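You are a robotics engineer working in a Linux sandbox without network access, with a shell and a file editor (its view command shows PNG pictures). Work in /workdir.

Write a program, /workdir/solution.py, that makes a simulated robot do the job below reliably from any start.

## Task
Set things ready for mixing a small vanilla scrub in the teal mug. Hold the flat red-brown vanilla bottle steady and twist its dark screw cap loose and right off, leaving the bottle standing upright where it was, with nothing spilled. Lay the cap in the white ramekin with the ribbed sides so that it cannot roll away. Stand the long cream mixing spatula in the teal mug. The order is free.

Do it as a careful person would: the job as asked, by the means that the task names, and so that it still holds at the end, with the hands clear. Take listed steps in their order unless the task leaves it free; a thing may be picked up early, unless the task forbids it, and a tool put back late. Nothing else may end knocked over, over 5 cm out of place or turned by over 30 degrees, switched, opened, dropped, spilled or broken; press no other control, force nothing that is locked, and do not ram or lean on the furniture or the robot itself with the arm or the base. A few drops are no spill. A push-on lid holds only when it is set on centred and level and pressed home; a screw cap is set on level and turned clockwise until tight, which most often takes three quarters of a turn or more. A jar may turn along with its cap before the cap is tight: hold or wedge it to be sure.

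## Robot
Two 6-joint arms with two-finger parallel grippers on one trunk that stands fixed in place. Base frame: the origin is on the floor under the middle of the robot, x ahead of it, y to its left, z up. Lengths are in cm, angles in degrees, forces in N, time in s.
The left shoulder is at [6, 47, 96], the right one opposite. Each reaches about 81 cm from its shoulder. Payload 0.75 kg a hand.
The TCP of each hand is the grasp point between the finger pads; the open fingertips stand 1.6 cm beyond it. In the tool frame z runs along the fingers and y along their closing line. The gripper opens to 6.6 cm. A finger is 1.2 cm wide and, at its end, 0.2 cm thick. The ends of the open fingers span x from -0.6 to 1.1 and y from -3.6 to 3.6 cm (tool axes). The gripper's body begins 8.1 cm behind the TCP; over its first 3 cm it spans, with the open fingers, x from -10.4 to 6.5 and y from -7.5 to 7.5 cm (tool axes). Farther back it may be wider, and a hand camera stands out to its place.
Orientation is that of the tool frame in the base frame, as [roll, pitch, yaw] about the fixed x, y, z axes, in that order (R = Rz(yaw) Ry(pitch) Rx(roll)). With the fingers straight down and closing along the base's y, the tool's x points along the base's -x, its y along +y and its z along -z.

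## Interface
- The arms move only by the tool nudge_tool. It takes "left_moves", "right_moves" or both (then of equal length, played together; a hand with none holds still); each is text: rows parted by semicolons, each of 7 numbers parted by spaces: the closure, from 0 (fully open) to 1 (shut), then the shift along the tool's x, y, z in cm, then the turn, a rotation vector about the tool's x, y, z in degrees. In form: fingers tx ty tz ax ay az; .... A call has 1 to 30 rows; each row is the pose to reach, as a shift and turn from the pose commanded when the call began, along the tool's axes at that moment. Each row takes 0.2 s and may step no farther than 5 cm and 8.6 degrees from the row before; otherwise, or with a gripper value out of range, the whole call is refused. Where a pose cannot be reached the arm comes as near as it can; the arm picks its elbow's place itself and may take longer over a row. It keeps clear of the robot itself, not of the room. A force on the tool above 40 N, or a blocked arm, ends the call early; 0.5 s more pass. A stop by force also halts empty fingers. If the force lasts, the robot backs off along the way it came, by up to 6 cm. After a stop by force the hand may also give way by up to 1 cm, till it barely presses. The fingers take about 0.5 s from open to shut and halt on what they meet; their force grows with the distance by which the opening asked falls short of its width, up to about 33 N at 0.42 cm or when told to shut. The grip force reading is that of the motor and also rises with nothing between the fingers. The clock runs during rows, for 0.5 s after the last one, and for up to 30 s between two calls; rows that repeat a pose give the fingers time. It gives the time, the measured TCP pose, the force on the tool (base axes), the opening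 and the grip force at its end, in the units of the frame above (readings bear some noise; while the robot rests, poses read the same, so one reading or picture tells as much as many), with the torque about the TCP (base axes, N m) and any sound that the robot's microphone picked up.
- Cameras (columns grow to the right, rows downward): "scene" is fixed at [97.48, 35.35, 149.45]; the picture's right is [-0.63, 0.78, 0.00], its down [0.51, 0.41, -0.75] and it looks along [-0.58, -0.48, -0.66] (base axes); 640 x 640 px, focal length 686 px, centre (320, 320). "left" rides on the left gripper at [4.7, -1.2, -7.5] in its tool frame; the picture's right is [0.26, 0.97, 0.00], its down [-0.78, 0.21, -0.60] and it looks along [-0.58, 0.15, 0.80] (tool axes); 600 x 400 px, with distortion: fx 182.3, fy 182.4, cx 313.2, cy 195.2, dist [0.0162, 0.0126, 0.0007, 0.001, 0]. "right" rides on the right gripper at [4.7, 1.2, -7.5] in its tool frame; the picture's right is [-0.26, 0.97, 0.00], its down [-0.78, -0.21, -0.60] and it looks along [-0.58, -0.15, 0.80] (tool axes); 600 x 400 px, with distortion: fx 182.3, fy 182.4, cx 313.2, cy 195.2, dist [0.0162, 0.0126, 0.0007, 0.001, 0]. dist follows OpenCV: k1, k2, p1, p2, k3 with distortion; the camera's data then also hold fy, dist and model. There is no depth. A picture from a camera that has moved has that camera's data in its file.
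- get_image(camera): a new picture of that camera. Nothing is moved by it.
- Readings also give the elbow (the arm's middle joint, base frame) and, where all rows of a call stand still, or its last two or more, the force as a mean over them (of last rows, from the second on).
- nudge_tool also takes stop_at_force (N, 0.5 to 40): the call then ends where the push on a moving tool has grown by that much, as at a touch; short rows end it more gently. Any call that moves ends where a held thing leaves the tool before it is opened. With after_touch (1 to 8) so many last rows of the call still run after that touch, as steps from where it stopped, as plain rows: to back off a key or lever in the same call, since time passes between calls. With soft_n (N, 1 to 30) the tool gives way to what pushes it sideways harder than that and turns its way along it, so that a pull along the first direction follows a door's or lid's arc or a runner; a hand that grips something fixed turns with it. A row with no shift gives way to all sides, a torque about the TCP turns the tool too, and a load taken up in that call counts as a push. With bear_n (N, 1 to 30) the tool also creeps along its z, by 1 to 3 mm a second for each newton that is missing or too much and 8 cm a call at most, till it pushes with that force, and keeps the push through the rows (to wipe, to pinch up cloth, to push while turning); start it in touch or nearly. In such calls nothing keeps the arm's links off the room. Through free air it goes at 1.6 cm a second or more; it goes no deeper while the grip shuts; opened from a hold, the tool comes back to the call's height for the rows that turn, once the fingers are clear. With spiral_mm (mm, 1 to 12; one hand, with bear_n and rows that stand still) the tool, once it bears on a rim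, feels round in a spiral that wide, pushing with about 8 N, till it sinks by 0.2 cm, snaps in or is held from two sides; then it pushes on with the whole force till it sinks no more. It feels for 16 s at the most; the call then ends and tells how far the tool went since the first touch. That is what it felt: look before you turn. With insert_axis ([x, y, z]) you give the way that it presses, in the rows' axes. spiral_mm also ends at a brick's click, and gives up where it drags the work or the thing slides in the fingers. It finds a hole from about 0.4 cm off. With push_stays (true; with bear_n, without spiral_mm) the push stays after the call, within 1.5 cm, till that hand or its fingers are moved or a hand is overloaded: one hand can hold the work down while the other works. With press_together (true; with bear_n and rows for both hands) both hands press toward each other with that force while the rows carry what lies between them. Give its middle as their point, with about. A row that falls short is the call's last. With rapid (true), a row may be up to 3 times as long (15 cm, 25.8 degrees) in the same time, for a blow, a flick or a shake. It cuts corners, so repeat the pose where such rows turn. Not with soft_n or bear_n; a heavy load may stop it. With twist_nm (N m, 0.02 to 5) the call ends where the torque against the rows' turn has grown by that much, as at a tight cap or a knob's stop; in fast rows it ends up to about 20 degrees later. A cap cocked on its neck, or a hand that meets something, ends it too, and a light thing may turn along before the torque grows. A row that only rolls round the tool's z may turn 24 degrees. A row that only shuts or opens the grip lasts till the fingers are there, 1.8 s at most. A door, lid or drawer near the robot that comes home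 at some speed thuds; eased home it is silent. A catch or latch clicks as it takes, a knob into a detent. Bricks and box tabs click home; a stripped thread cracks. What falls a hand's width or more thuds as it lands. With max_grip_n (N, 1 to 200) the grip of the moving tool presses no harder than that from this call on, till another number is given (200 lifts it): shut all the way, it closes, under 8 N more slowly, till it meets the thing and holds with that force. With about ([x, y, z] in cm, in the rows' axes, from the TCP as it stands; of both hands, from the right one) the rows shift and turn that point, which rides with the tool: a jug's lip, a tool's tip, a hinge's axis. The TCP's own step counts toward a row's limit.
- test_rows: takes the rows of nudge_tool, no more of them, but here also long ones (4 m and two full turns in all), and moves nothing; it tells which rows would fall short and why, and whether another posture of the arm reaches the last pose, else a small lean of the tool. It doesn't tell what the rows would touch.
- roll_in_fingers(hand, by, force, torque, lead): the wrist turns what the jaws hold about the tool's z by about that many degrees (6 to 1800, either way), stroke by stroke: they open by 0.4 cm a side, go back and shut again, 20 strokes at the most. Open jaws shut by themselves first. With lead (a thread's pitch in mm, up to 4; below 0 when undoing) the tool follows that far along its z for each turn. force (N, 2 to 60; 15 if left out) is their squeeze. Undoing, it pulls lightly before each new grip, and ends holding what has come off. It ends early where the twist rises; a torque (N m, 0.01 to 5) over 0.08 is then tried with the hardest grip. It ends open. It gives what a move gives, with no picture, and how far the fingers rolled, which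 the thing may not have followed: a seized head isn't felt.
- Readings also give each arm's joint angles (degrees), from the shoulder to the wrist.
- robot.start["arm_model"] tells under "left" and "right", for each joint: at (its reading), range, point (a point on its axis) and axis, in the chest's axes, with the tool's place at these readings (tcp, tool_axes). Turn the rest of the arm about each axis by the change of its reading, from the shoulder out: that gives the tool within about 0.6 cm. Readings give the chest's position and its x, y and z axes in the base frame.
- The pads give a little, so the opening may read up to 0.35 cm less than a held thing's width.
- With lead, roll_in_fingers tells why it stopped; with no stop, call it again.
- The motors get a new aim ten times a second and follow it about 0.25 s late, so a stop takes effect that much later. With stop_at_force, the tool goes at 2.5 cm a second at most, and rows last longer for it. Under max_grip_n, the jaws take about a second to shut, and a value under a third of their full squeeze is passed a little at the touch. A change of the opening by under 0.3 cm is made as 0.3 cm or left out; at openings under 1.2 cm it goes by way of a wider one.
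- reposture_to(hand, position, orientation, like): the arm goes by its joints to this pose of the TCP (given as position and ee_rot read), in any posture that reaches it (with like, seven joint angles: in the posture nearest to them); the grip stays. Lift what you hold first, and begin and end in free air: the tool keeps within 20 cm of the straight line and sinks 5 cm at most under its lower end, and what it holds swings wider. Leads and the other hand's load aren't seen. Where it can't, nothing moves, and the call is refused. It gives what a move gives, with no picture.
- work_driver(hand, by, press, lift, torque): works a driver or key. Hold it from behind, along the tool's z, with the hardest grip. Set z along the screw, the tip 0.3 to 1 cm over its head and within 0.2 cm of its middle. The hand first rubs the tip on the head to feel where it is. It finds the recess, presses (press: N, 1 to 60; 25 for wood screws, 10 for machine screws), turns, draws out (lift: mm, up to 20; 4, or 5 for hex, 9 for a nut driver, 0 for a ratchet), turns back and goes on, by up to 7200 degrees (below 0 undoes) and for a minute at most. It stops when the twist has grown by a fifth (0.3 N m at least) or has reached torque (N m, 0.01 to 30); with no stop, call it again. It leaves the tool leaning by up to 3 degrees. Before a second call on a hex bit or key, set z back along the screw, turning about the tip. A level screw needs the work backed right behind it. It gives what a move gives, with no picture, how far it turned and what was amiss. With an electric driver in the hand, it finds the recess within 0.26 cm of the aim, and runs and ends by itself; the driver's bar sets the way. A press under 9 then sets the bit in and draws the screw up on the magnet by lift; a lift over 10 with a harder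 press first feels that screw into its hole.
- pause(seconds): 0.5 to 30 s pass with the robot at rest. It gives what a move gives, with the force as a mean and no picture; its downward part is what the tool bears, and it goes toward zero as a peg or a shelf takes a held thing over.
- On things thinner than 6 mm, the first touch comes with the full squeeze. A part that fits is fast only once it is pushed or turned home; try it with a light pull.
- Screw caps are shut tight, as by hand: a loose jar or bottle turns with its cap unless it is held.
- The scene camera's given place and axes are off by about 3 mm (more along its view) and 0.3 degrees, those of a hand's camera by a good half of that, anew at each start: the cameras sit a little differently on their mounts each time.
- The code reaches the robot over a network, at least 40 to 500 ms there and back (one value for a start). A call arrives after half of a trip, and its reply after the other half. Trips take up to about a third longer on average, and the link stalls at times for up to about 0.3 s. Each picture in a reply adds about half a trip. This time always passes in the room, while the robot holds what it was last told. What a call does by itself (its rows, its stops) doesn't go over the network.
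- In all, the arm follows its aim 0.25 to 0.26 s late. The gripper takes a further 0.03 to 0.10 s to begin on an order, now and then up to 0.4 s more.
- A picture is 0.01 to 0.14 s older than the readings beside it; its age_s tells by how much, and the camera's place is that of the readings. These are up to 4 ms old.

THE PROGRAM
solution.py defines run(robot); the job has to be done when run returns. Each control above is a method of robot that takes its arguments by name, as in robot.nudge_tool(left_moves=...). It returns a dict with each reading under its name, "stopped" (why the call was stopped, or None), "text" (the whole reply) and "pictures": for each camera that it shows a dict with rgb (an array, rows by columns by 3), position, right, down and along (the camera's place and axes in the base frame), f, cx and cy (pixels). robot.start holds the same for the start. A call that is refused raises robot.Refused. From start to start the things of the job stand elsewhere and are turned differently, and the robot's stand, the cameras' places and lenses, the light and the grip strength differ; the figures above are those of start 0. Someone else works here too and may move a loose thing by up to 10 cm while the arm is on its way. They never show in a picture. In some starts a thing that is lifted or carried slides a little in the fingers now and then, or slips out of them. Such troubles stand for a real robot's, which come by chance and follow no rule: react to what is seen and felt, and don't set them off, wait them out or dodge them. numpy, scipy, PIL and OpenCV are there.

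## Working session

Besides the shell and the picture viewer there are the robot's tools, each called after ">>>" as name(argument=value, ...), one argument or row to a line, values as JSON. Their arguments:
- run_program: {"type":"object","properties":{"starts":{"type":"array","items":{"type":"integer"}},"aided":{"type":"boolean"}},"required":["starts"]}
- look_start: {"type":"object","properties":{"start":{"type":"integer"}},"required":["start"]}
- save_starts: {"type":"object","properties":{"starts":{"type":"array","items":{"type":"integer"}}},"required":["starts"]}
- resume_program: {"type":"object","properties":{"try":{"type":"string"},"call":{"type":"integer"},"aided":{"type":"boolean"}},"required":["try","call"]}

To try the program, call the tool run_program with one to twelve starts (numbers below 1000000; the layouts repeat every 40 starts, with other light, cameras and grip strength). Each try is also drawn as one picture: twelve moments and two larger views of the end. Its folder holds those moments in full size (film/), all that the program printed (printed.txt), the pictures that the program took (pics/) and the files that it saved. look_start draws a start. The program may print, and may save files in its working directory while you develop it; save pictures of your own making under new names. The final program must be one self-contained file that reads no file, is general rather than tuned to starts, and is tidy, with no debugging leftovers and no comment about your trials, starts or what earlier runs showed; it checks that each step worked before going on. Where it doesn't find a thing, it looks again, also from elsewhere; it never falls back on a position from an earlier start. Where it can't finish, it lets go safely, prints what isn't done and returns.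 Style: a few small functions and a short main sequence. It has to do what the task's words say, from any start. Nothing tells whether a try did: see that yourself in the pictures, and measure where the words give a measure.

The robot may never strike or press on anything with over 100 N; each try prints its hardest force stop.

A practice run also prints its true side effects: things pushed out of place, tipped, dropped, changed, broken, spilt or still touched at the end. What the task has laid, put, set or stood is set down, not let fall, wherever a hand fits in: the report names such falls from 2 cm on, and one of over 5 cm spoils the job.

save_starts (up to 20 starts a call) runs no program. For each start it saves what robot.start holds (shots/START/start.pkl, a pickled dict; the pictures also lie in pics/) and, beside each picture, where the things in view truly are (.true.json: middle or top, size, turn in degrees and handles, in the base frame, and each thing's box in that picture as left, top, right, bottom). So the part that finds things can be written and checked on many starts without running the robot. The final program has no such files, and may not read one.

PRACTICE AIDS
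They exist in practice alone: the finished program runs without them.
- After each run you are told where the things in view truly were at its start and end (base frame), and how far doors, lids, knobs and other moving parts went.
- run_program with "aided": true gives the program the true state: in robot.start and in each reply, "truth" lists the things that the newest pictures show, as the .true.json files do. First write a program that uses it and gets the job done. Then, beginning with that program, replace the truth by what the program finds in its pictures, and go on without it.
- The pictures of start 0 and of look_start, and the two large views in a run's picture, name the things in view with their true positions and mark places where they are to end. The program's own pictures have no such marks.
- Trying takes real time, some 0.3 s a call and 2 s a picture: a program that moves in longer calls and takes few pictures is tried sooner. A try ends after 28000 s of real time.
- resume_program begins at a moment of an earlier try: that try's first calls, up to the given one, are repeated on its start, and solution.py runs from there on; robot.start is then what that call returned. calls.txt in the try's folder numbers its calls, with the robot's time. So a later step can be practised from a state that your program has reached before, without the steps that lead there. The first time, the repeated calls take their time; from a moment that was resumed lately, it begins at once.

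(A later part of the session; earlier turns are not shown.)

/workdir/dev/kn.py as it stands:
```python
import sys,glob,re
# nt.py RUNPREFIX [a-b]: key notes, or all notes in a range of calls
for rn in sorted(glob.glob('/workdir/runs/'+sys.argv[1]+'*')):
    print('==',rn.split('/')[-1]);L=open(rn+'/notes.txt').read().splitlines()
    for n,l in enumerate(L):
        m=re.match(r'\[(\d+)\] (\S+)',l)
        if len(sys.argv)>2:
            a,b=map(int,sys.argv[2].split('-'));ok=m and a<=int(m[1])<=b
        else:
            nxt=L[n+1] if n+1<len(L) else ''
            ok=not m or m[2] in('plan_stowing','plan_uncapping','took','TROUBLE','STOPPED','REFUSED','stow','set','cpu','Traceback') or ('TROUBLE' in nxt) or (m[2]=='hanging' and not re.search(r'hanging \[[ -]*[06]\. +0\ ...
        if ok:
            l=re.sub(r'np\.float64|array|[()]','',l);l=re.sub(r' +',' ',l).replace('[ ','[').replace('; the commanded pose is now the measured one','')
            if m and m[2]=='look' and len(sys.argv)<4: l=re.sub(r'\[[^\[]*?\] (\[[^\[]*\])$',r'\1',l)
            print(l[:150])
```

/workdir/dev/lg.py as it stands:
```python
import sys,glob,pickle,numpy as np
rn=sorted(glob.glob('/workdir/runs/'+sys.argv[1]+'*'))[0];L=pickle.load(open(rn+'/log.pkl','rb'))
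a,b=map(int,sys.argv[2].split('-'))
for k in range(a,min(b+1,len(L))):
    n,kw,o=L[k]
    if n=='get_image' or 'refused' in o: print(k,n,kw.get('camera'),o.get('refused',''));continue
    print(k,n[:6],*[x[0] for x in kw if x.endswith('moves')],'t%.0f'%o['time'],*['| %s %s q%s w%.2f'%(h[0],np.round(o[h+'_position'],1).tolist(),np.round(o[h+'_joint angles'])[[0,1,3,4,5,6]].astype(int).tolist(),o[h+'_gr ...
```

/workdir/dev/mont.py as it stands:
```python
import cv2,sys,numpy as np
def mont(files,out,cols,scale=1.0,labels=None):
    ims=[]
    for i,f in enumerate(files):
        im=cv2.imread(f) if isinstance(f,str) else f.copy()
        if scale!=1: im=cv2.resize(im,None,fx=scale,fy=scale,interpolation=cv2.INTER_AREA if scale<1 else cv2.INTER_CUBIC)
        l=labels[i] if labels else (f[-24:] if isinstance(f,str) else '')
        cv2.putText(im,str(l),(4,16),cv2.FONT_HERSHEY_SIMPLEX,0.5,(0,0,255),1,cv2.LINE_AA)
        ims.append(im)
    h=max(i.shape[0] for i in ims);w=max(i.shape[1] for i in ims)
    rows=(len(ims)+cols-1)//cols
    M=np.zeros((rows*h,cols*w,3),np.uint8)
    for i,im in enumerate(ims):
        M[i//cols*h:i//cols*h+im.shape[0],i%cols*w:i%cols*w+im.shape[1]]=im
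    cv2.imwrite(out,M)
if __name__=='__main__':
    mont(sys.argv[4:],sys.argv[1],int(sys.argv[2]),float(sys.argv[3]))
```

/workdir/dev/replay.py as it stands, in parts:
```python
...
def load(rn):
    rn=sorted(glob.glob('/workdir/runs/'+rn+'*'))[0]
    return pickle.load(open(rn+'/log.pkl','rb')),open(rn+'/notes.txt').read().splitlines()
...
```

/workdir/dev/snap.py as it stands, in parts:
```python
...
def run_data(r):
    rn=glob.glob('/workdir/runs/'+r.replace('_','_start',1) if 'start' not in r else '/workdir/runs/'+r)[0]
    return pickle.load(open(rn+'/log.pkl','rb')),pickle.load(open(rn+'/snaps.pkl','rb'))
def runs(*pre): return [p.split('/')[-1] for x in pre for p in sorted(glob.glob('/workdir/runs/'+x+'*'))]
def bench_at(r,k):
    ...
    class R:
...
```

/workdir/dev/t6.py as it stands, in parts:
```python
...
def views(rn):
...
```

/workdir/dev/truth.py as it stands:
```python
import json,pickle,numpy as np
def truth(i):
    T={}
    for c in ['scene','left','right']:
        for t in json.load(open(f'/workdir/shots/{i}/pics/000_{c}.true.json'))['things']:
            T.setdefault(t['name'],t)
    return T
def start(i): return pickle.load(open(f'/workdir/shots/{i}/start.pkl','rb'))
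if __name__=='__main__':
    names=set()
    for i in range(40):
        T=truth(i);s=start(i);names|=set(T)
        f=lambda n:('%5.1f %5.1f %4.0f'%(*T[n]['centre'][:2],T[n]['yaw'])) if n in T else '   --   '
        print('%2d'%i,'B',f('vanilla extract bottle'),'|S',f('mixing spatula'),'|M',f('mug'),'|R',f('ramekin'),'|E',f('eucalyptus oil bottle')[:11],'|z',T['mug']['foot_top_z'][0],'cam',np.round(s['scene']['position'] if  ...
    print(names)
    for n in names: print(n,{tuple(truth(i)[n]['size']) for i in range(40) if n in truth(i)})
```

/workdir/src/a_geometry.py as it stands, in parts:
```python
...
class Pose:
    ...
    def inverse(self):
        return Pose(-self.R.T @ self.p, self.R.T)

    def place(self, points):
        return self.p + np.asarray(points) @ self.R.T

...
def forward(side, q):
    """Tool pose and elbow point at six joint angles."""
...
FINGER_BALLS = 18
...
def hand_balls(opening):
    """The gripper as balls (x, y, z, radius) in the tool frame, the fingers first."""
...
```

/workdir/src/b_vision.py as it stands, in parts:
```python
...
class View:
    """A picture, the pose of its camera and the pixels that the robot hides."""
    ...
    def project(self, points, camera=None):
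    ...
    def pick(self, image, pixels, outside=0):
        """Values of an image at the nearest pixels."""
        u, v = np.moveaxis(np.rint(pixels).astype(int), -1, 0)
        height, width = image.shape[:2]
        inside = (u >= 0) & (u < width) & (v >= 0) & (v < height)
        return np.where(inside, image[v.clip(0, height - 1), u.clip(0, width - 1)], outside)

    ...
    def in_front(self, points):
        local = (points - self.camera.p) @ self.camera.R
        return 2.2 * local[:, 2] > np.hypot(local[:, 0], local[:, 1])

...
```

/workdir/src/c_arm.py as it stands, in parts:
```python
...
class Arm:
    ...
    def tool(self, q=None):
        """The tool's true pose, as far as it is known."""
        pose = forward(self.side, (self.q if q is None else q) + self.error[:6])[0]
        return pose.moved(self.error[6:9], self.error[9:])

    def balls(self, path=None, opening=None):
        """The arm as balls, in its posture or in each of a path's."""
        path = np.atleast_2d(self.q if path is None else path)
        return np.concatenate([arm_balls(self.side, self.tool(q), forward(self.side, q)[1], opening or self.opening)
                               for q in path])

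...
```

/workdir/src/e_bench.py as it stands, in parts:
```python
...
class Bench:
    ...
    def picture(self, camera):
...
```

View /workdir/runs/025_start47/film.png

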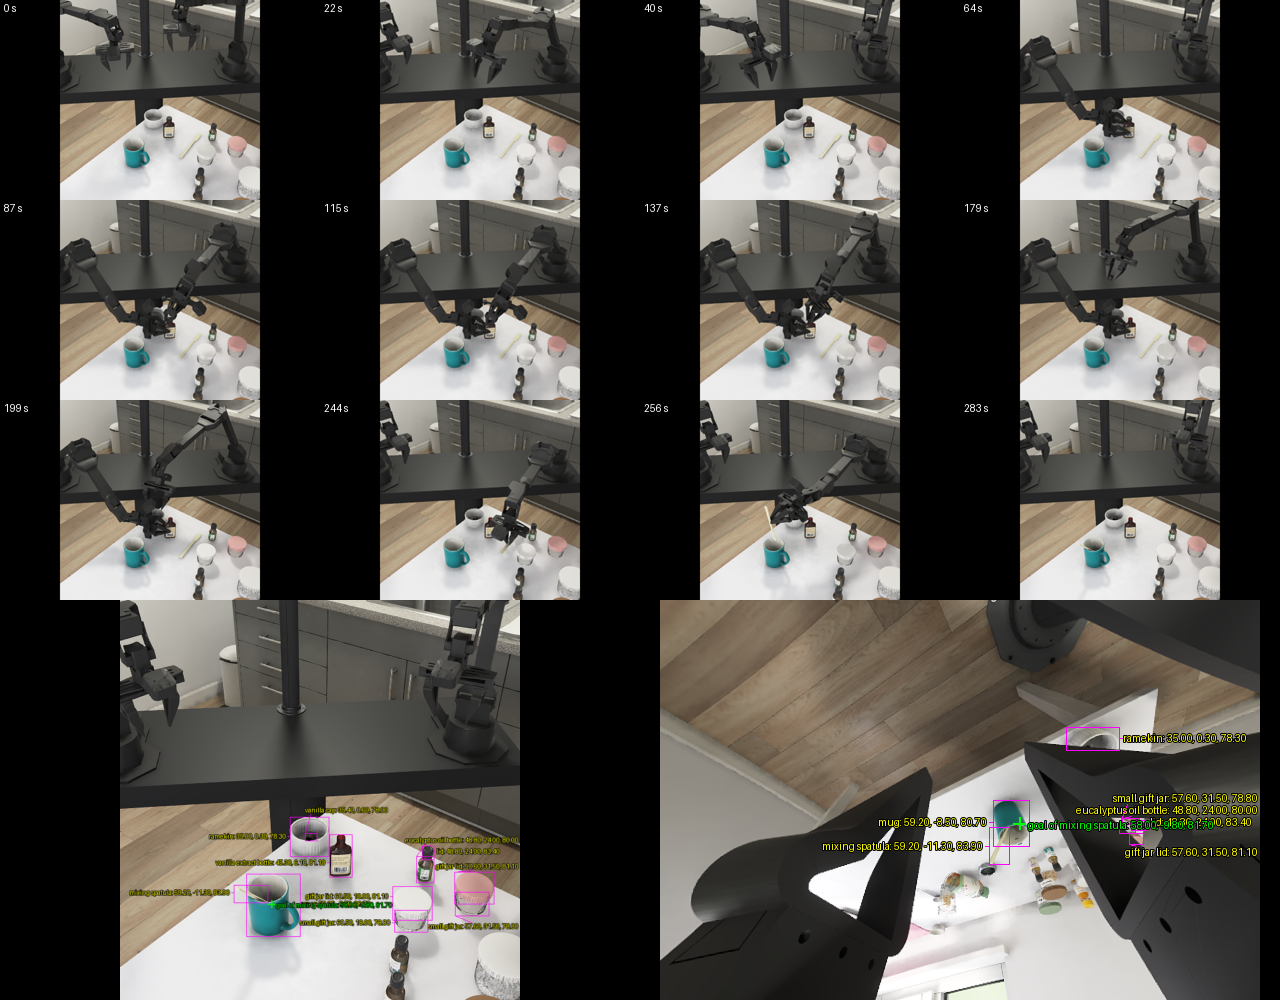

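```bash
cd /workdir/dev; python kn.py 025_start47 100-131; python lg.py 025_start47 104-126 left; cat q2.py; python q2.py 025_47 105-130 'vanilla cap,ramekin'
```

```text
== 025_start47
[100] stroke 350.0 2.22 [-0.01 0.12 -0.02] ext [45.4, 5.9, 81.1] -92.0 cap [45.5, 5.9, 86.2] -98.0 pat [51.8, 14.0, 76.2] 140.0
[101] turned [-0.12 0.08 -0.09] [0.39 -0.03 0.04] ext [45.5, 5.9, 81.1] -92.0 cap [45.6, 5.8, 86.2] -49.0 pat [51.8, 14.0, 76.2] 140.0
[102] pull 1.35 [0. 0.09 1.32] 2.22 ext [45.4, 6.0, 81.1] -92.0 cap [45.6, 5.9, 87.5] -49.0 pat [51.8, 14.0, 76.2] 140.0
[103] put_in 22.7 inf None
[107] REFUSED reposture_to it found no way there; nothing moved
[107] swing left [0.15 -1.69 0.36 -0.35 -0.07 -0.13]
[108] check mug 0.96 1.11 [0.05 0.19 0. ]
[108] check bottle 0.80 1.05 [0.24 0.4 0. ]
[108] check ramekin 0.24 0.90 [0.63 -0.05 0. ]
[108] check spatula 1.00 1.09 [0.15 -0.16 0. ]
[109] look left [34.84 -0.94 76. ]
[109] missing? left ramekin 20 0.90
[112] check mug 0.99 1.08 [0.04 0.19 0. ]
[112] check bottle 0.78 1.04 [0.31 0.35 0. ]
[112] check ramekin 0.19 0.89 [0.7 0.09 0. ]
[112] check spatula 1.00 1.09 [0.11 -0.16 0. ]
[113] look left [34.66 -1.13 76. ]
[113] missing? left ramekin 22 0.96
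[115] check mug 0.99 1.08 [0.05 0.19 0. ]
[115] check bottle 0.78 1.04 [0.26 0.31 0. ]
[115] check ramekin 0.21 1.00 [-0.3 0.93 0. ]
[115] check spatula 1.00 1.10 [0.11 -0.16 0. ]
[116] look left [34.58 -1.14 76. ]
[116] missing? left ramekin 17 0.88
[117] stow [0.06 0.01 0.18 -0.06 -0.45 0.08] ext [45.3, 6.0, 81.1] -92.0 cap [36.0, -0.3, 78.2] 10.0 pat [51.8, 14.0, 76.2] 140.0
[119] let_go [[2.8, 7.0, 0.3], [4.3, 4.0, 4.0], [4.0, 0.0, 7.0], [7.5, 4.0, 0.3], [10.0, 0.0, 3.0]]
[122] look left [0.66 -0.17 0.11 -0.83 0.19 -1.58 -0.33 -1.01 0.23 0.33 0.03 -0.23] None
[126] swing left [-0.1 -0.8 -0.3 0.1 0.3 0. ]
[126] cap_in left 0.08524877
[128] let_go [[2.2, 7.0, 0.3], [3.7, 4.0, 4.0], [3.8, 0.0, 7.0], [5.7, 4.0, 0.3], [7.5, 0.0, 3.0]]
104 nudge_ l t173 | l [41.6, 3.9, 107.3] q[50, 16, 75, 2, 52, 25] w2.21 
105 nudge_ l t180 | l [37.2, -1.1, 102.0] q[60, 20, 77, -12, 47, -141] w2.20 
106 nudge_ l t182 | l [36.7, -0.7, 85.8] q[60, 37, 77, -12, 48, -140] w2.20 
107 reposture_to None it found no way there; nothing moved
108 get_image scene 
109 get_image left 
110 nudge_ l t184 | l [36.2, 0.1, 81.7] q[60, 40, 78, -13, 46, -139] w2.20 
111 nudge_ l t186 | l [36.4, -0.3, 83.2] q[60, 39, 78, -12, 46, -140] w2.20 
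112 get_image scene 
113 get_image left 
114 nudge_ l t189 | l [36.5, -0.6, 80.6] q[61, 42, 78, -13, 43, -138] w2.20 
115 get_image scene 
116 get_image left 
117 nudge_ l t192 | l [36.3, -0.4, 78.4] q[61, 44, 79, -16, 40, -135] w2.20 
118 nudge_ l t194 | l [36.3, -0.4, 78.4] q[61, 44, 79, -16, 40, -136] w2.20 
119 nudge_ l t195 | l [36.3, -0.5, 78.4] q[61, 44, 79, -16, 40, -135] w2.81 
120 nudge_ l t197 | l [34.1, 0.7, 85.4] q[63, 33, 84, -15, 46, -136] w2.81 
121 nudge_ l t198 | l [34.0, 0.7, 85.4] q[63, 33, 84, -15, 46, -136] w6.60 
122 get_image left 
123 get_image scene 
124 nudge_ l t206 | l [35.4, 22.9, 109.1] q[42, -7, 93, -5, 77, -41] w6.60 
125 nudge_ l t208 | l [32.8, 30.1, 107.2] q[32, -9, 98, 0, 90, 0] w6.60 
126 repost t209 | l [32.8, 30.3, 107.2] q[32, -9, 98, 0, 90, 0] w6.60 
from snap import *
import sys
r=sys.argv[1];L,S=run_data(r);a,b=map(int,sys.argv[2].split('-'));names=sys.argv[3].split(',')
for k in range(a,b+1):
    n,kw,o=L[k];T={t['name']:t for t in o.get('truth',[])}
    if n=='get_image' or 'refused' in o: continue
    h='left' if 'left_moves' in kw or kw.get('hand')=='left' else 'right'
    print(k,n[:5],h[0],np.round(o[h+'_position'],1).tolist(),np.round(o[h+'_ee_rot']).astype(int).tolist(),'w%.1f'%o[h+'_grip_width'],*['%s %s y%.0f t%s'%(x[:3],t.get('centre'),t['yaw'],t.get('tilt')) for x in names for m,t in T.items() if m.endswith(x)])
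105 nudge l [37.2, -1.1, 102.0] [167, -34, -22] w2.2 van [37.4, -1.3, 101.9] y-4 t17 ram None y-160 tNone ram [35.0, 0.3, 78.3] y-160 t0
106 nudge l [36.7, -0.7, 85.8] [177, -21, -27] w2.2 van [36.8, -0.7, 85.7] y-4 t9 ram None y-160 tNone ram [35.0, 0.3, 78.3] y-160 t0
110 nudge l [36.2, 0.1, 81.7] [179, -18, -27] w2.2 van [36.0, 0.3, 81.5] y9 t53 ram [35.0, 0.3, 78.3] y-160 t0
111 nudge l [36.4, -0.3, 83.2] [178, -20, -27] w2.2 van [36.1, -0.1, 82.9] y10 t54 ram [35.0, 0.3, 78.3] y-160 t0
114 nudge l [36.5, -0.6, 80.6] [178, -20, -27] w2.2 van [36.2, -0.4, 80.3] y10 t55 ram [35.0, 0.3, 78.3] y-160 t0
117 nudge l [36.3, -0.4, 78.4] [179, -20, -27] w2.2 van [36.0, -0.3, 78.2] y10 t55 ram None y-160 tNone ram [35.0, 0.3, 78.3] y-160 t0
118 nudge l [36.3, -0.4, 78.4] [179, -20, -27] w2.2 van [36.0, -0.3, 78.2] y10 t55 ram None y-160 tNone ram [35.0, 0.3, 78.3] y-160 t0
119 nudge l [36.3, -0.5, 78.4] [179, -20, -27] w2.8 van [35.4, 0.4, 78.0] y59 t89 ram None y-160 tNone ram [35.0, 0.3, 78.3] y-160 t0
120 nudge l [34.1, 0.7, 85.4] [179, -20, -27] w2.8 van [35.4, 0.6, 78.0] y62 t90 ram None y-160 tNone ram [35.0, 0.3, 78.3] y-160 t0
121 nudge l [34.0, 0.7, 85.4] [178, -20, -27] w6.6 van [35.4, 0.6, 78.0] y62 t90 ram None y-160 tNone ram [35.0, 0.3, 78.3] y-160 t0
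124 nudge l [35.4, 22.9, 109.1] [166, 9, 96] w6.6 van [35.4, 0.6, 78.0] y62 t90 ram None y-160 tNone ram [35.0, 0.3, 78.3] y-160 t0
125 nudge l [32.8, 30.1, 107.2] [-180, 1, 148] w6.6 van [35.4, 0.6, 78.0] y62 t90 ram None y-160 tNone ram [35.0, 0.3, 78.3] y-160 t0
126 repos l [32.8, 30.3, 107.2] [-180, 1, 148] w6.6 van [35.4, 0.6, 78.0] y62 t90 ram None y-160 tNone ram [35.0, 0.3, 78.3] y-160 t0
127 nudge r [43.4, 5.8, 79.8] [-177, 66, -85] w2.5 van [35.4, 0.6, 78.0] y62 t90 ram None y-160 tNone ram [35.0, 0.3, 78.3] y-160 t0
128 nudge r [43.4, 5.8, 79.6] [-176, 65, -85] w5.5 van [35.4, 0.6, 78.0] y62 t90 ram None y-160 tNone ram [35.0, 0.3, 78.3] y-160 t0
129 nudge r [43.2, -0.7, 82.8] [-176, 65, -84] w5.5 van [35.4, 0.6, 78.0] y62 t90 ram None y-160 tNone ram [35.0, 0.3, 78.3] y-160 t0
130 nudge r [48.5, -26.7, 110.8] [-160, 40, -144] w5.5 van [35.4, 0.6, 78.0] y62 t90 ram None y-160 tNone ram [35.0, 0.3, 78.3] y-160 t0
```

```bash
cd /workdir/dev; cat g1.py sm.py; python q2.py 025_47 30-104 'ramekin' | awk '{k=$(NF-1) $(NF-2) $(NF-3); if(k!=p)print; p=k}'; python lg.py 025_start47 105-118 right; python sm.py 2 1.2 025_47:109,113,108,112
```

```text
from snap import *
r,k,side=sys.argv[1],int(sys.argv[2]),sys.argv[3]
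b,_=bench_at(r,k);L,S=run_data(r);a=b.arms[side];o=next(o for n,_,o in L[k::-1] if 'left_position' in o)
for x in b.arms.values(): x.q,x.opening=q6(o,x.side),o[x.side+'_grip_width']
B=a.balls();print(o[side+'_contact_force'],o[side+'_ft_torque'],a.q)
for t in b.obstacles():
    g=gaps([t],B[:,:3])-B[:,3];j=g.argmin()
    if g[j]<2.5: print(t.shape,t.pose.p,'gap %.2f'%g[j],j,a.tool().inverse().place(B[j,:3]),B[j])
print('partner',apart(B,a.partner.balls()))
import sys,glob,cv2
from mont import mont
# sm.py cols scale RUN:idx,idx ...
ims=[];lab=[]
for a in sys.argv[3:]:
    r,ks=a.split(':');r=r.replace('_','_start');rn=glob.glob('/workdir/runs/'+r)[0]
    for k in ks.split(','):
        im=cv2.imread(glob.glob(rn+'/ov_%03d_*'%int(k))[0])
        ims.append(cv2.resize(im,(400,400),interpolation=cv2.INTER_AREA) if im.shape[0]==640 and len(sys.argv[2])<4 else im);lab.append(r[9:]+' '+k)
mont(ims,'/workdir/dev/z.png',int(sys.argv[1]),float(sys.argv[2]),lab)
30 nudge r [32.7, -30.4, 107.3] [180, 1, -148] w5.5 ram None y-166 tNone ram [35.3, -0.1, 78.3] y-166 t0
38 nudge r [43.2, 5.4, 80.5] [-178, 65, -88] w5.5 ram [35.4, 0.4, 78.3] y-163 t0
39 nudge r [43.2, 5.6, 80.5] [-177, 66, -87] w5.5 ram [35.4, 0.4, 78.3] y-162 t0
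42 nudge r [43.2, 5.5, 80.4] [-180, 66, -90] w5.5 ram [35.4, 0.3, 78.3] y-161 t0
45 nudge r [43.2, 5.6, 80.3] [178, 66, -91] w5.5 ram [35.4, 0.3, 78.4] y-162 t2
46 nudge r [43.1, 5.6, 80.3] [178, 66, -91] w5.5 ram [35.4, 0.3, 78.3] y-161 t0
49 nudge r [43.2, 5.3, 80.1] [-176, 65, -84] w2.5 ram None y-159 tNone ram [36.6, 0.0, 79.8] y-159 t25
50 nudge r [43.5, 5.6, 80.0] [-178, 66, -87] w2.5 ram None y-160 tNone ram [36.9, 0.3, 79.9] y-160 t28
52 nudge l [46.3, 7.4, 92.7] [179, -20, -118] w4.5 ram None y-160 tNone ram [36.9, 0.3, 80.0] y-160 t29
60 nudge l [45.8, 5.9, 85.9] [179, -21, -117] w4.5 ram None y-160 tNone ram [36.9, 0.4, 80.0] y-160 t30
66 nudge l [45.7, 5.9, 86.2] [179, -21, -118] w2.2 ram None y-160 tNone ram [35.0, 0.3, 78.3] y-160 t0
105 nudge_ l t180 | r [43.4, 5.8, 79.9] q[42, 57, 73, -84, -44, 55] w2.46 
106 nudge_ l t182 | r [43.4, 5.8, 79.9] q[42, 57, 73, -84, -44, 54] w2.48 
107 reposture_to None it found no way there; nothing moved
108 get_image scene 
109 get_image left 
110 nudge_ l t184 | r [43.4, 5.8, 79.9] q[42, 57, 73, -84, -44, 55] w2.48 
111 nudge_ l t186 | r [43.4, 5.8, 79.9] q[42, 57, 73, -84, -44, 55] w2.48 
112 get_image scene 
113 get_image left 
114 nudge_ l t189 | r [43.4, 5.8, 79.9] q[42, 57, 73, -84, -44, 55] w2.48 
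115 get_image scene 
116 get_image left 
117 nudge_ l t192 | r [43.4, 5.8, 79.9] q[42, 57, 73, -84, -44, 55] w2.48 
118 nudge_ l t194 | r [43.4, 5.8, 79.9] q[42, 57, 73, -84, -44, 55] w2.48 
```

View /workdir/dev/z.png

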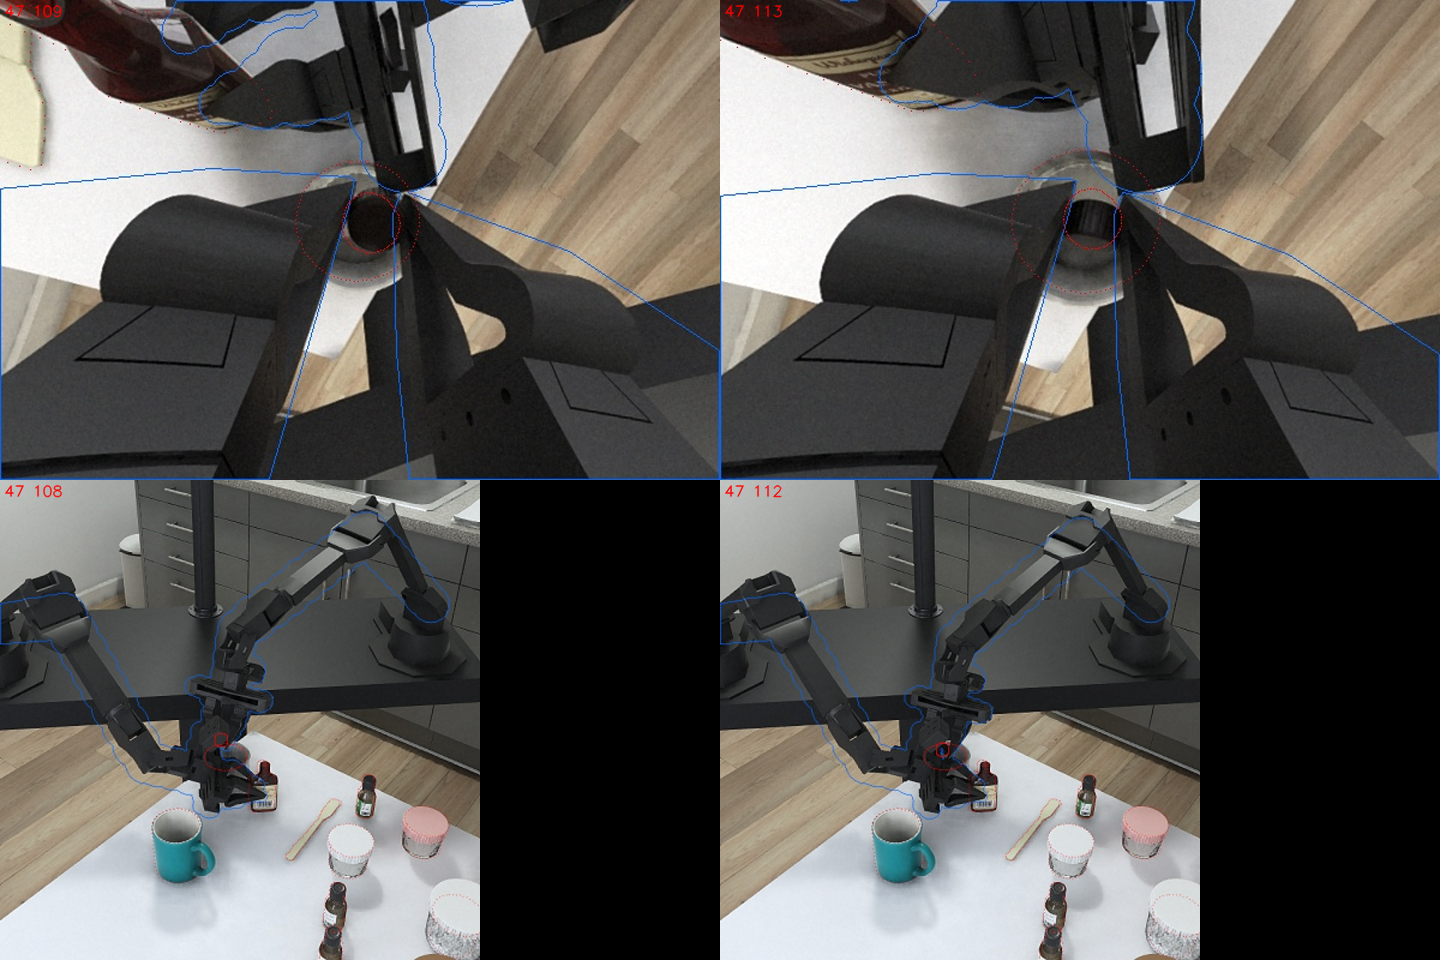

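```bash
cd /workdir/dev; python kn.py 025_start47 29-52 x; python lg.py 025_start47 30-52 right; python g1.py 025_47 38 right; python g1.py 025_47 48 right; python sm.py 3 1 025_47:35,37,40,47
```

```text
== 025_start47
[29] swing right [-0.3 -1.2 -0.2 0. 0.3 -0.2]
[29] doubtful []
[29] plan_uncapping 54.7 'right', 2.5, 68.0, [0., 0., 0.], True
[33] swing right [0.2 0.07 -0.48 -0.39 -0.18 -0. ]
[34] check mug 1.00 1.05 [-0.03 0.11 0. ]
[34] check capped 1.00 1.07 [0.06 -0.07 0. ]
[34] check ramekin 0.61 1.08 [-0.05 -0.02 0. ]
[34] check spatula 1.00 1.09 [0.01 -0.09 0. ]
[35] look right [-1.31 -0.13 -0.03 3.89 0.48 -1.13 -0.25 -1.48 -0.12 1.29 0.42 0.48] [44.66 4.72 76. ]
[35] missing? right capped 56 1.00
[37] look right [-1.34 -0.04 0. 3.95 0.34 -1.3 -0.38 -1.62 -0.01 0.98 0.24 0.33] [44.54 4.52 76. ]
[37] missing? right capped 57 0.97
[41] unsettled right [-0.35 -0.07 -0.41 -1.13 -1.4 1.35] [-0.35 -0.31 -0.74 1.44 -0.41 2.12]
[43] look right [-1.31 -0.04 -0.02 3.94 0.33 -1.31 -0.42 -1.63 0.03 0.71 0.21 0.29] [44.46 4.49 76. ]
[43] missing? right capped 56 0.99
[47] unsettled right [-0.05 -0.22 -0.44 -0.65 -1.64 0.69] [0.19 -1.25 -0.94 1.42 -0.64 4.55]
[48] at [0.06 0.22 0.46 0.7 1.41 -0.65]
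[49] took capped 2.46 [0.19 -0.15 0.1 0.03 -0.77 0.06] ext [45.1, 5.5, 81.1] -92.0 cap [45.0, 5.5, 85.8] -92.0 pat [51.8, 14.0, 76.2] 140.0
30 nudge_ r t48 | r [32.7, -30.4, 107.3] q[32, -9, 98, 0, 90, 0] w5.50 
31 nudge_ r t55 | r [43.6, -0.7, 103.1] q[36, 26, 90, -84, -50, 49] w5.50 
32 nudge_ r t58 | r [42.7, -1.3, 82.5] q[36, 46, 90, -84, -50, 49] w5.50 
33 repost t59 | r [42.7, -1.3, 82.5] q[36, 46, 90, -84, -50, 49] w5.50 
34 get_image scene 
35 get_image right 
36 nudge_ r t61 | r [42.5, 2.2, 81.2] q[40, 50, 86, -80, -44, 49] w5.50 
37 get_image right 
38 nudge_ r t63 | r [43.2, 5.4, 80.5] q[43, 54, 77, -82, -42, 54] w5.51 
39 nudge_ r t64 | r [43.2, 5.6, 80.5] q[43, 55, 76, -83, -42, 55] w5.50 
40 nudge_ r t66 | r [43.2, 5.7, 80.5] q[43, 55, 76, -82, -42, 55] w5.51 
41 nudge_ r t67 | r [43.3, 5.6, 80.4] q[43, 55, 76, -81, -42, 55] w5.47 
42 nudge_ r t68 | r [43.2, 5.5, 80.4] q[43, 55, 76, -82, -42, 55] w5.45 
43 get_image right 
44 nudge_ r t70 | r [42.9, 5.8, 80.6] q[43, 55, 75, -84, -44, 54] w5.51 
45 nudge_ r t71 | r [43.2, 5.6, 80.3] q[42, 56, 75, -83, -44, 57] w5.53 
46 nudge_ r t72 | r [43.1, 5.6, 80.3] q[42, 56, 75, -83, -44, 57] w5.52 
47 nudge_ r t73 | r [43.1, 5.6, 80.3] q[42, 56, 75, -84, -44, 57] w5.50 
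48 nudge_ r t74 | r [43.0, 5.6, 80.4] q[42, 56, 75, -83, -44, 56] w5.50 
49 nudge_ r t75 | r [43.2, 5.3, 80.1] q[42, 56, 75, -84, -44, 54] w2.46 
50 nudge_ r t77 | r [43.5, 5.6, 80.0] q[42, 57, 74, -83, -44, 54] w2.46 
51 nudge_ l t78 | r [43.5, 5.6, 80.0] q[42, 57, 74, -83, -44, 54] w2.46 
52 nudge_ l t82 | r [43.5, 5.6, 80.0] q[42, 57, 74, -83, -44, 54] w2.46 
[-12.7, -15.3, 11.1] [-0.04, 0.4, 0.27] [ 42.8  54.5  76.7 -82.1 -41.8  54.1]
capped [44.66  4.72 76.  ] gap 0.78 10 [ 0.    3.16 -0.3 ] [41.66  3.21 81.09  0.9 ]
ramekin [34.79 -0.79 76.  ] gap 0.42 15 [ 1.9   3.76 -4.6 ] [40.8  -1.45 80.92  1.2 ]
table [ 0.  0. 36.] gap 1.93 45 [ 5.4 -1.3 -8.3] [45.57 -6.46 79.03  1.1 ]
partner 33.330915992319476
[11.7, 15.9, 16.4] [-1.1, 1.16, -0.09] [ 42.5  55.6  75.  -83.4 -43.9  56.3]
capped [44.54  4.52 76.  ] gap 0.93 10 [ 0.    3.15 -0.3 ] [41.41  3.23 81.19  0.9 ]
ramekin [34.83 -0.76 76.  ] gap 0.24 15 [ 1.9   3.75 -4.6 ] [40.64 -1.44 80.98  1.2 ]
table [ 0.  0. 36.] gap 1.82 45 [ 5.4 -1.3 -8.3] [45.46 -6.32 78.92  1.1 ]
partner 33.528142802065304Traceback (most recent call last):
  File "/workdir/dev/sm.py", line 8, in <module>
    im=cv2.imread(glob.glob(rn+'/ov_%03d_*'%int(k))[0])
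                  ~~~~~~~~~~~~~~~~~~~~~~~~~~~~~~~~~^^^
IndexError: list index out of range
```

```bash
cd /workdir/dev; cat > hb.py <<'E'
from snap import *
ims=[]
for a in sys.argv[1:]:
    r,k=a.split(':');k=int(k);b,s=bench_at(r,k);L,S=run_data(r);cam=L[k][1]['camera'];v=b.picture(cam)
    im=(255*(v.rgb[...,::-1]/255)**.5).astype(np.uint8);sc=2;im=cv2.resize(im,None,fx=sc,fy=sc,interpolation=cv2.INTER_CUBIC)
    for h,arm in b.arms.items():
        if h==cam: continue
        B=arm.balls()[:-20];d=(B[:,:3]-v.camera.p)@v.camera.R[:,2]
        for c,rr,z in zip(v.project(B[:,:3]),B[:,3],d):
            if z>rr: cv2.circle(im,tuple(int(x*sc) for x in c),int(sc*v.focal[0]*rr/z),(0,0,255),1)
    ims.append(im[:800,:1200])
cv2.imwrite('z.png',np.concatenate(ims,0))
E
python hb.py 025_47:109 025_47:53 2>&1 | tail -3; python lg.py 025_start47 52-60 left
```

```text
    r,k=a.split(':');k=int(k);b,s=bench_at(r,k);L,S=run_data(r);cam=L[k][1]['camera'];v=b.picture(cam)
                                                                    ~~~~~~~^^^^^^^^^^
KeyError: 'camera'
52 nudge_ l t82 | l [46.3, 7.4, 92.7] q[38, 44, 50, 20, 84, 98] w4.50 
53 repost t83 | l [46.2, 7.2, 92.7] q[38, 44, 50, 20, 83, 98] w4.50 
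54 get_image left 
55 nudge_ l t85 | l [45.6, 6.3, 89.3] q[39, 45, 54, 20, 78, 98] w4.50 
56 get_image left 
57 nudge_ l t87 | l [45.3, 5.7, 87.3] q[40, 47, 55, 20, 76, 98] w4.50 
58 get_image left 
59 nudge_ l t89 | l [45.6, 5.9, 85.8] q[39, 49, 55, 22, 75, 96] w4.50 
60 nudge_ l t90 | l [45.8, 5.9, 85.9] q[39, 48, 55, 22, 74, 96] w4.50 
```

```bash
cd /workdir/dev; python hb.py 025_47:109 025_47:54 2>&1 | tail -3
```

```text
(no output)
```

View /workdir/dev/z.png

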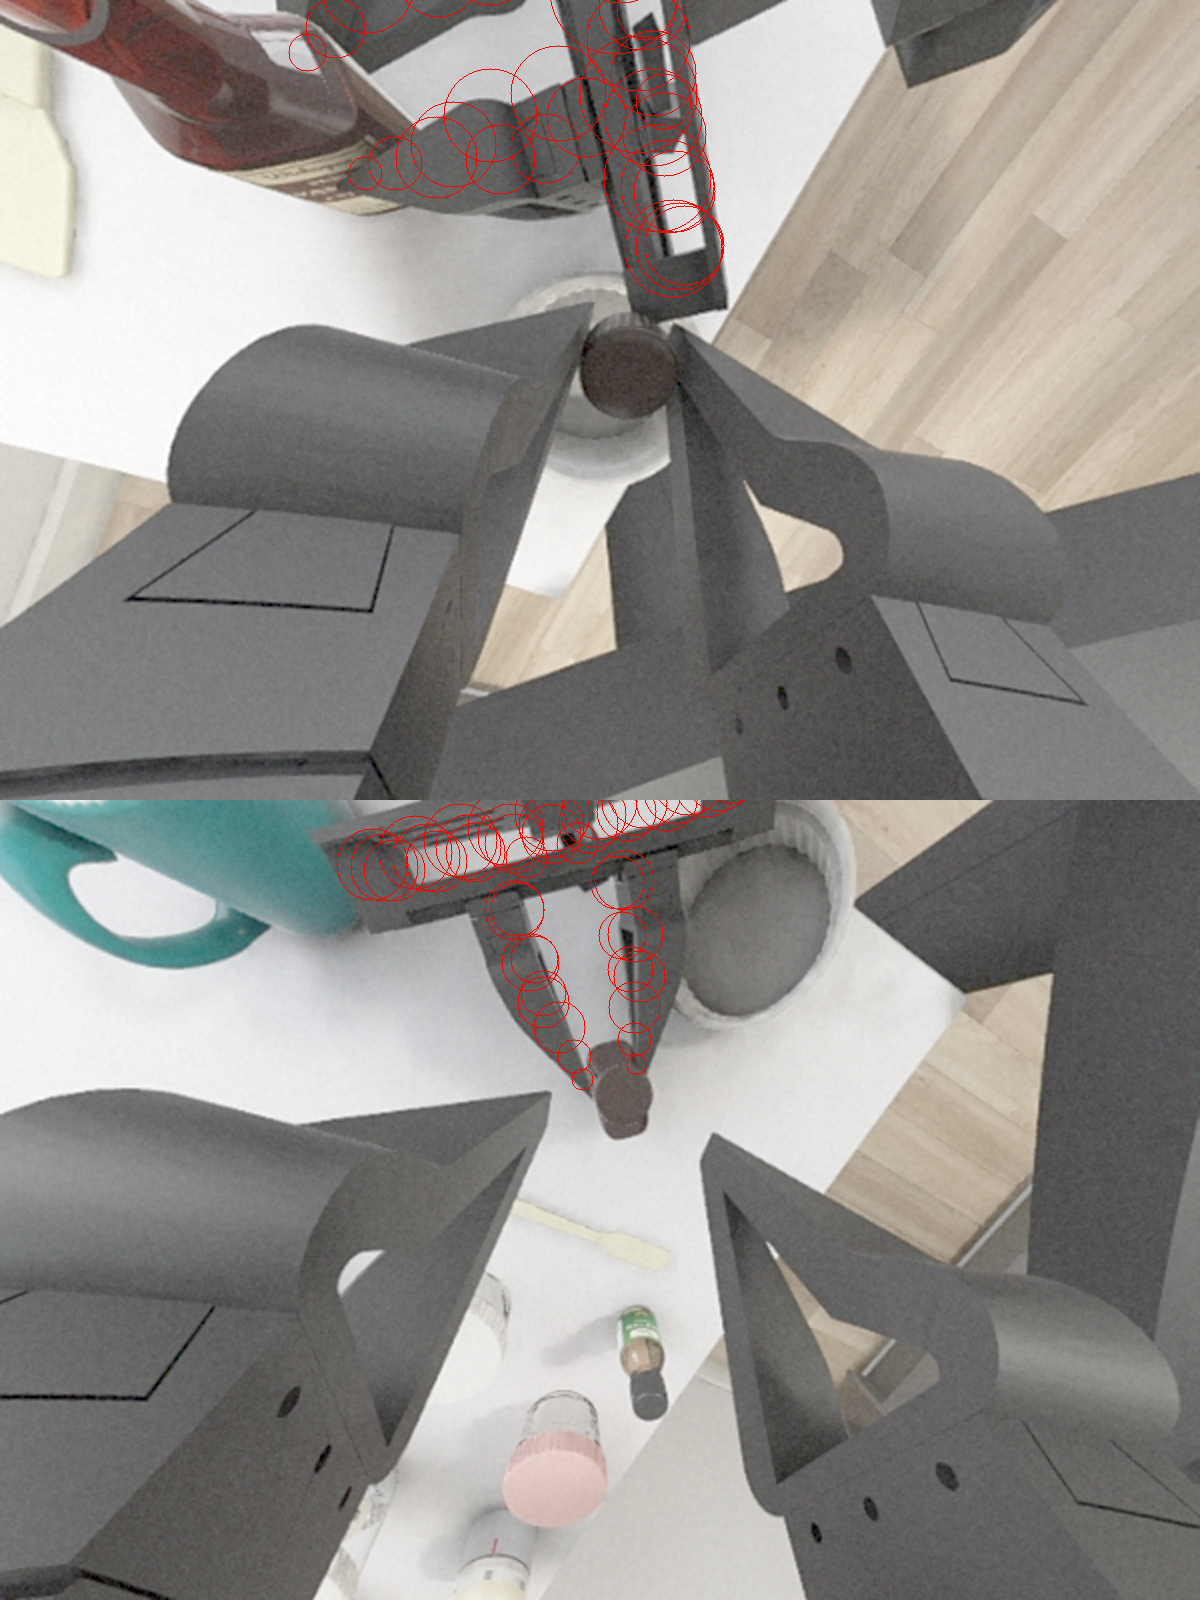

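```bash
cd /workdir/dev; cat > carve.py <<'E'
from snap import *
st=.25
X,Y,Z=np.arange(-4.5,4.6,st),np.arange(-1,6.1,st),np.arange(-7.5,2.6,st)
F=np.stack(np.meshgrid(X,Y,Z,indexing='ij'),-1)
X2,Y2,Z2=np.arange(-12,8.1,.4),np.arange(-10,10.1,.4),np.arange(-22,-6.5,.4)
G=np.stack(np.meshgrid(X2,Y2,Z2,indexing='ij'),-1)
fn,fb=np.zeros((2,*F.shape[:3]));gn,gb=np.zeros((2,*G.shape[:3]));views=[]
for r in runs('022','023','024','025'):
    L,S=run_data(r);last={}
    for k in sorted(S):
        if L[k][0]!='get_image': continue
        cam=L[k][1]['camera']
        # state after this look is in the next snapshot
        nx=min([j for j in S if j>k],default=None)
        if nx is None: continue
        b,s=bench_at(r,k)
        if cam!='scene':
            b.arms[cam].error=S[nx]['arms'][cam]['error'];last[cam]=b.arms[cam].q
        for h,a in b.arms.items():
            if h==cam or h not in last or abs(a.q-last[h]).max()>8 or a.tool().p[2]>92: continue
            v=View(cam,L[k][2]['pictures'][cam])
            if cam!='scene':
                o=b.arms[cam];v.camera=o.tool()@forward(cam,o.q)[0].inverse()@v.camera
                if np.linalg.norm(v.camera.p-a.tool().p)>35: continue
            bright=((v.rgb/v.white).max(2)>.55).astype(np.uint8);T=a.tool()
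            views.append((r,k,cam,h))
            def vote(P):
                W=T.place(P);x=v.pick(bright.astype(int),v.project(W),-1);x[~v.in_front(W.reshape(-1,3)).reshape(x.shape)]=-1;return x
            for sg in (1,-1):
                x=vote((F+[0,a.opening/2,0])*[1,sg,1]);fn+=x>=0;fb+=x==1
            x=vote(G);gn+=x>=0;gb+=x==1
    print(r,len(views),flush=True)
pickle.dump((F,fn,fb,G,gn,gb),open('/tmp/carve.pkl','wb'))
E
time python carve.py | tail -3
```

```text
025_start50 215
025_start51 218
025_start76 224
real	0m32.770s
user	0m29.277s
sys	0m3.576s
```

```bash
cd /workdir/dev; cat > carve2.py <<'E'
from lib import *
F,fn,fb,G,gn,gb=pickle.load(open('/tmp/carve.pkl','rb'))
def show(P,n,b,zs,sc,balls):
    ims=[];r=b/n.clip(1);st=P[1,0,0,0]-P[0,0,0,0]
    for z in zs:
        k=abs(P[0,0,:,2]-z).argmin();im=cv2.applyColorMap((r[:,:,k].clip(0,.25)*1020).astype(np.uint8),cv2.COLORMAP_VIRIDIS);im=cv2.resize(im,None,fx=sc,fy=sc,interpolation=cv2.INTER_NEAREST)
        px=lambda x,y:(int(((y-P[0,0,0,1])/st+.5)*sc),int(((x-P[0,0,0,0])/st+.5)*sc))
        for x in range(-12,13):
            for y in range(-12,13): cv2.circle(im,px(x,y),1 if x and y else 2,(255,255,255),-1)
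        for x,y,zz,rr in balls:
            if abs(zz-z)<rr: cv2.circle(im,px(x,y),int(np.sqrt(rr*rr-(zz-z)**2)/st*sc),(0,0,255),1)
        cv2.putText(im,str(z),(2,14),0,.5,(0,0,0),2);ims.append(im)
    return ims
B=hand_balls(0)
A=show(F,fn,fb,[1,0,-1,-2,-3,-4,-5,-6,-7,-7.5],8,[b for b in B[:FINGER_BALLS] if b[1]>0]+list(B[FINGER_BALLS:]))
C=show(G,gn,gb,[-7.2,-8,-8.8,-9.6,-10.4,-11.2,-12.4,-14],6,B[FINGER_BALLS:])
row=lambda L:np.concatenate(L,1)
R=[row(A[:5]),row(A[5:]),row(C[:4]),row(C[4:])];W=max(x.shape[1] for x in R)
cv2.imwrite('z.png',np.concatenate([np.pad(x,((0,4),(0,W-x.shape[1]),(0,0))) for x in R]))
E
python carve2.py
```

```text
(no output)
```

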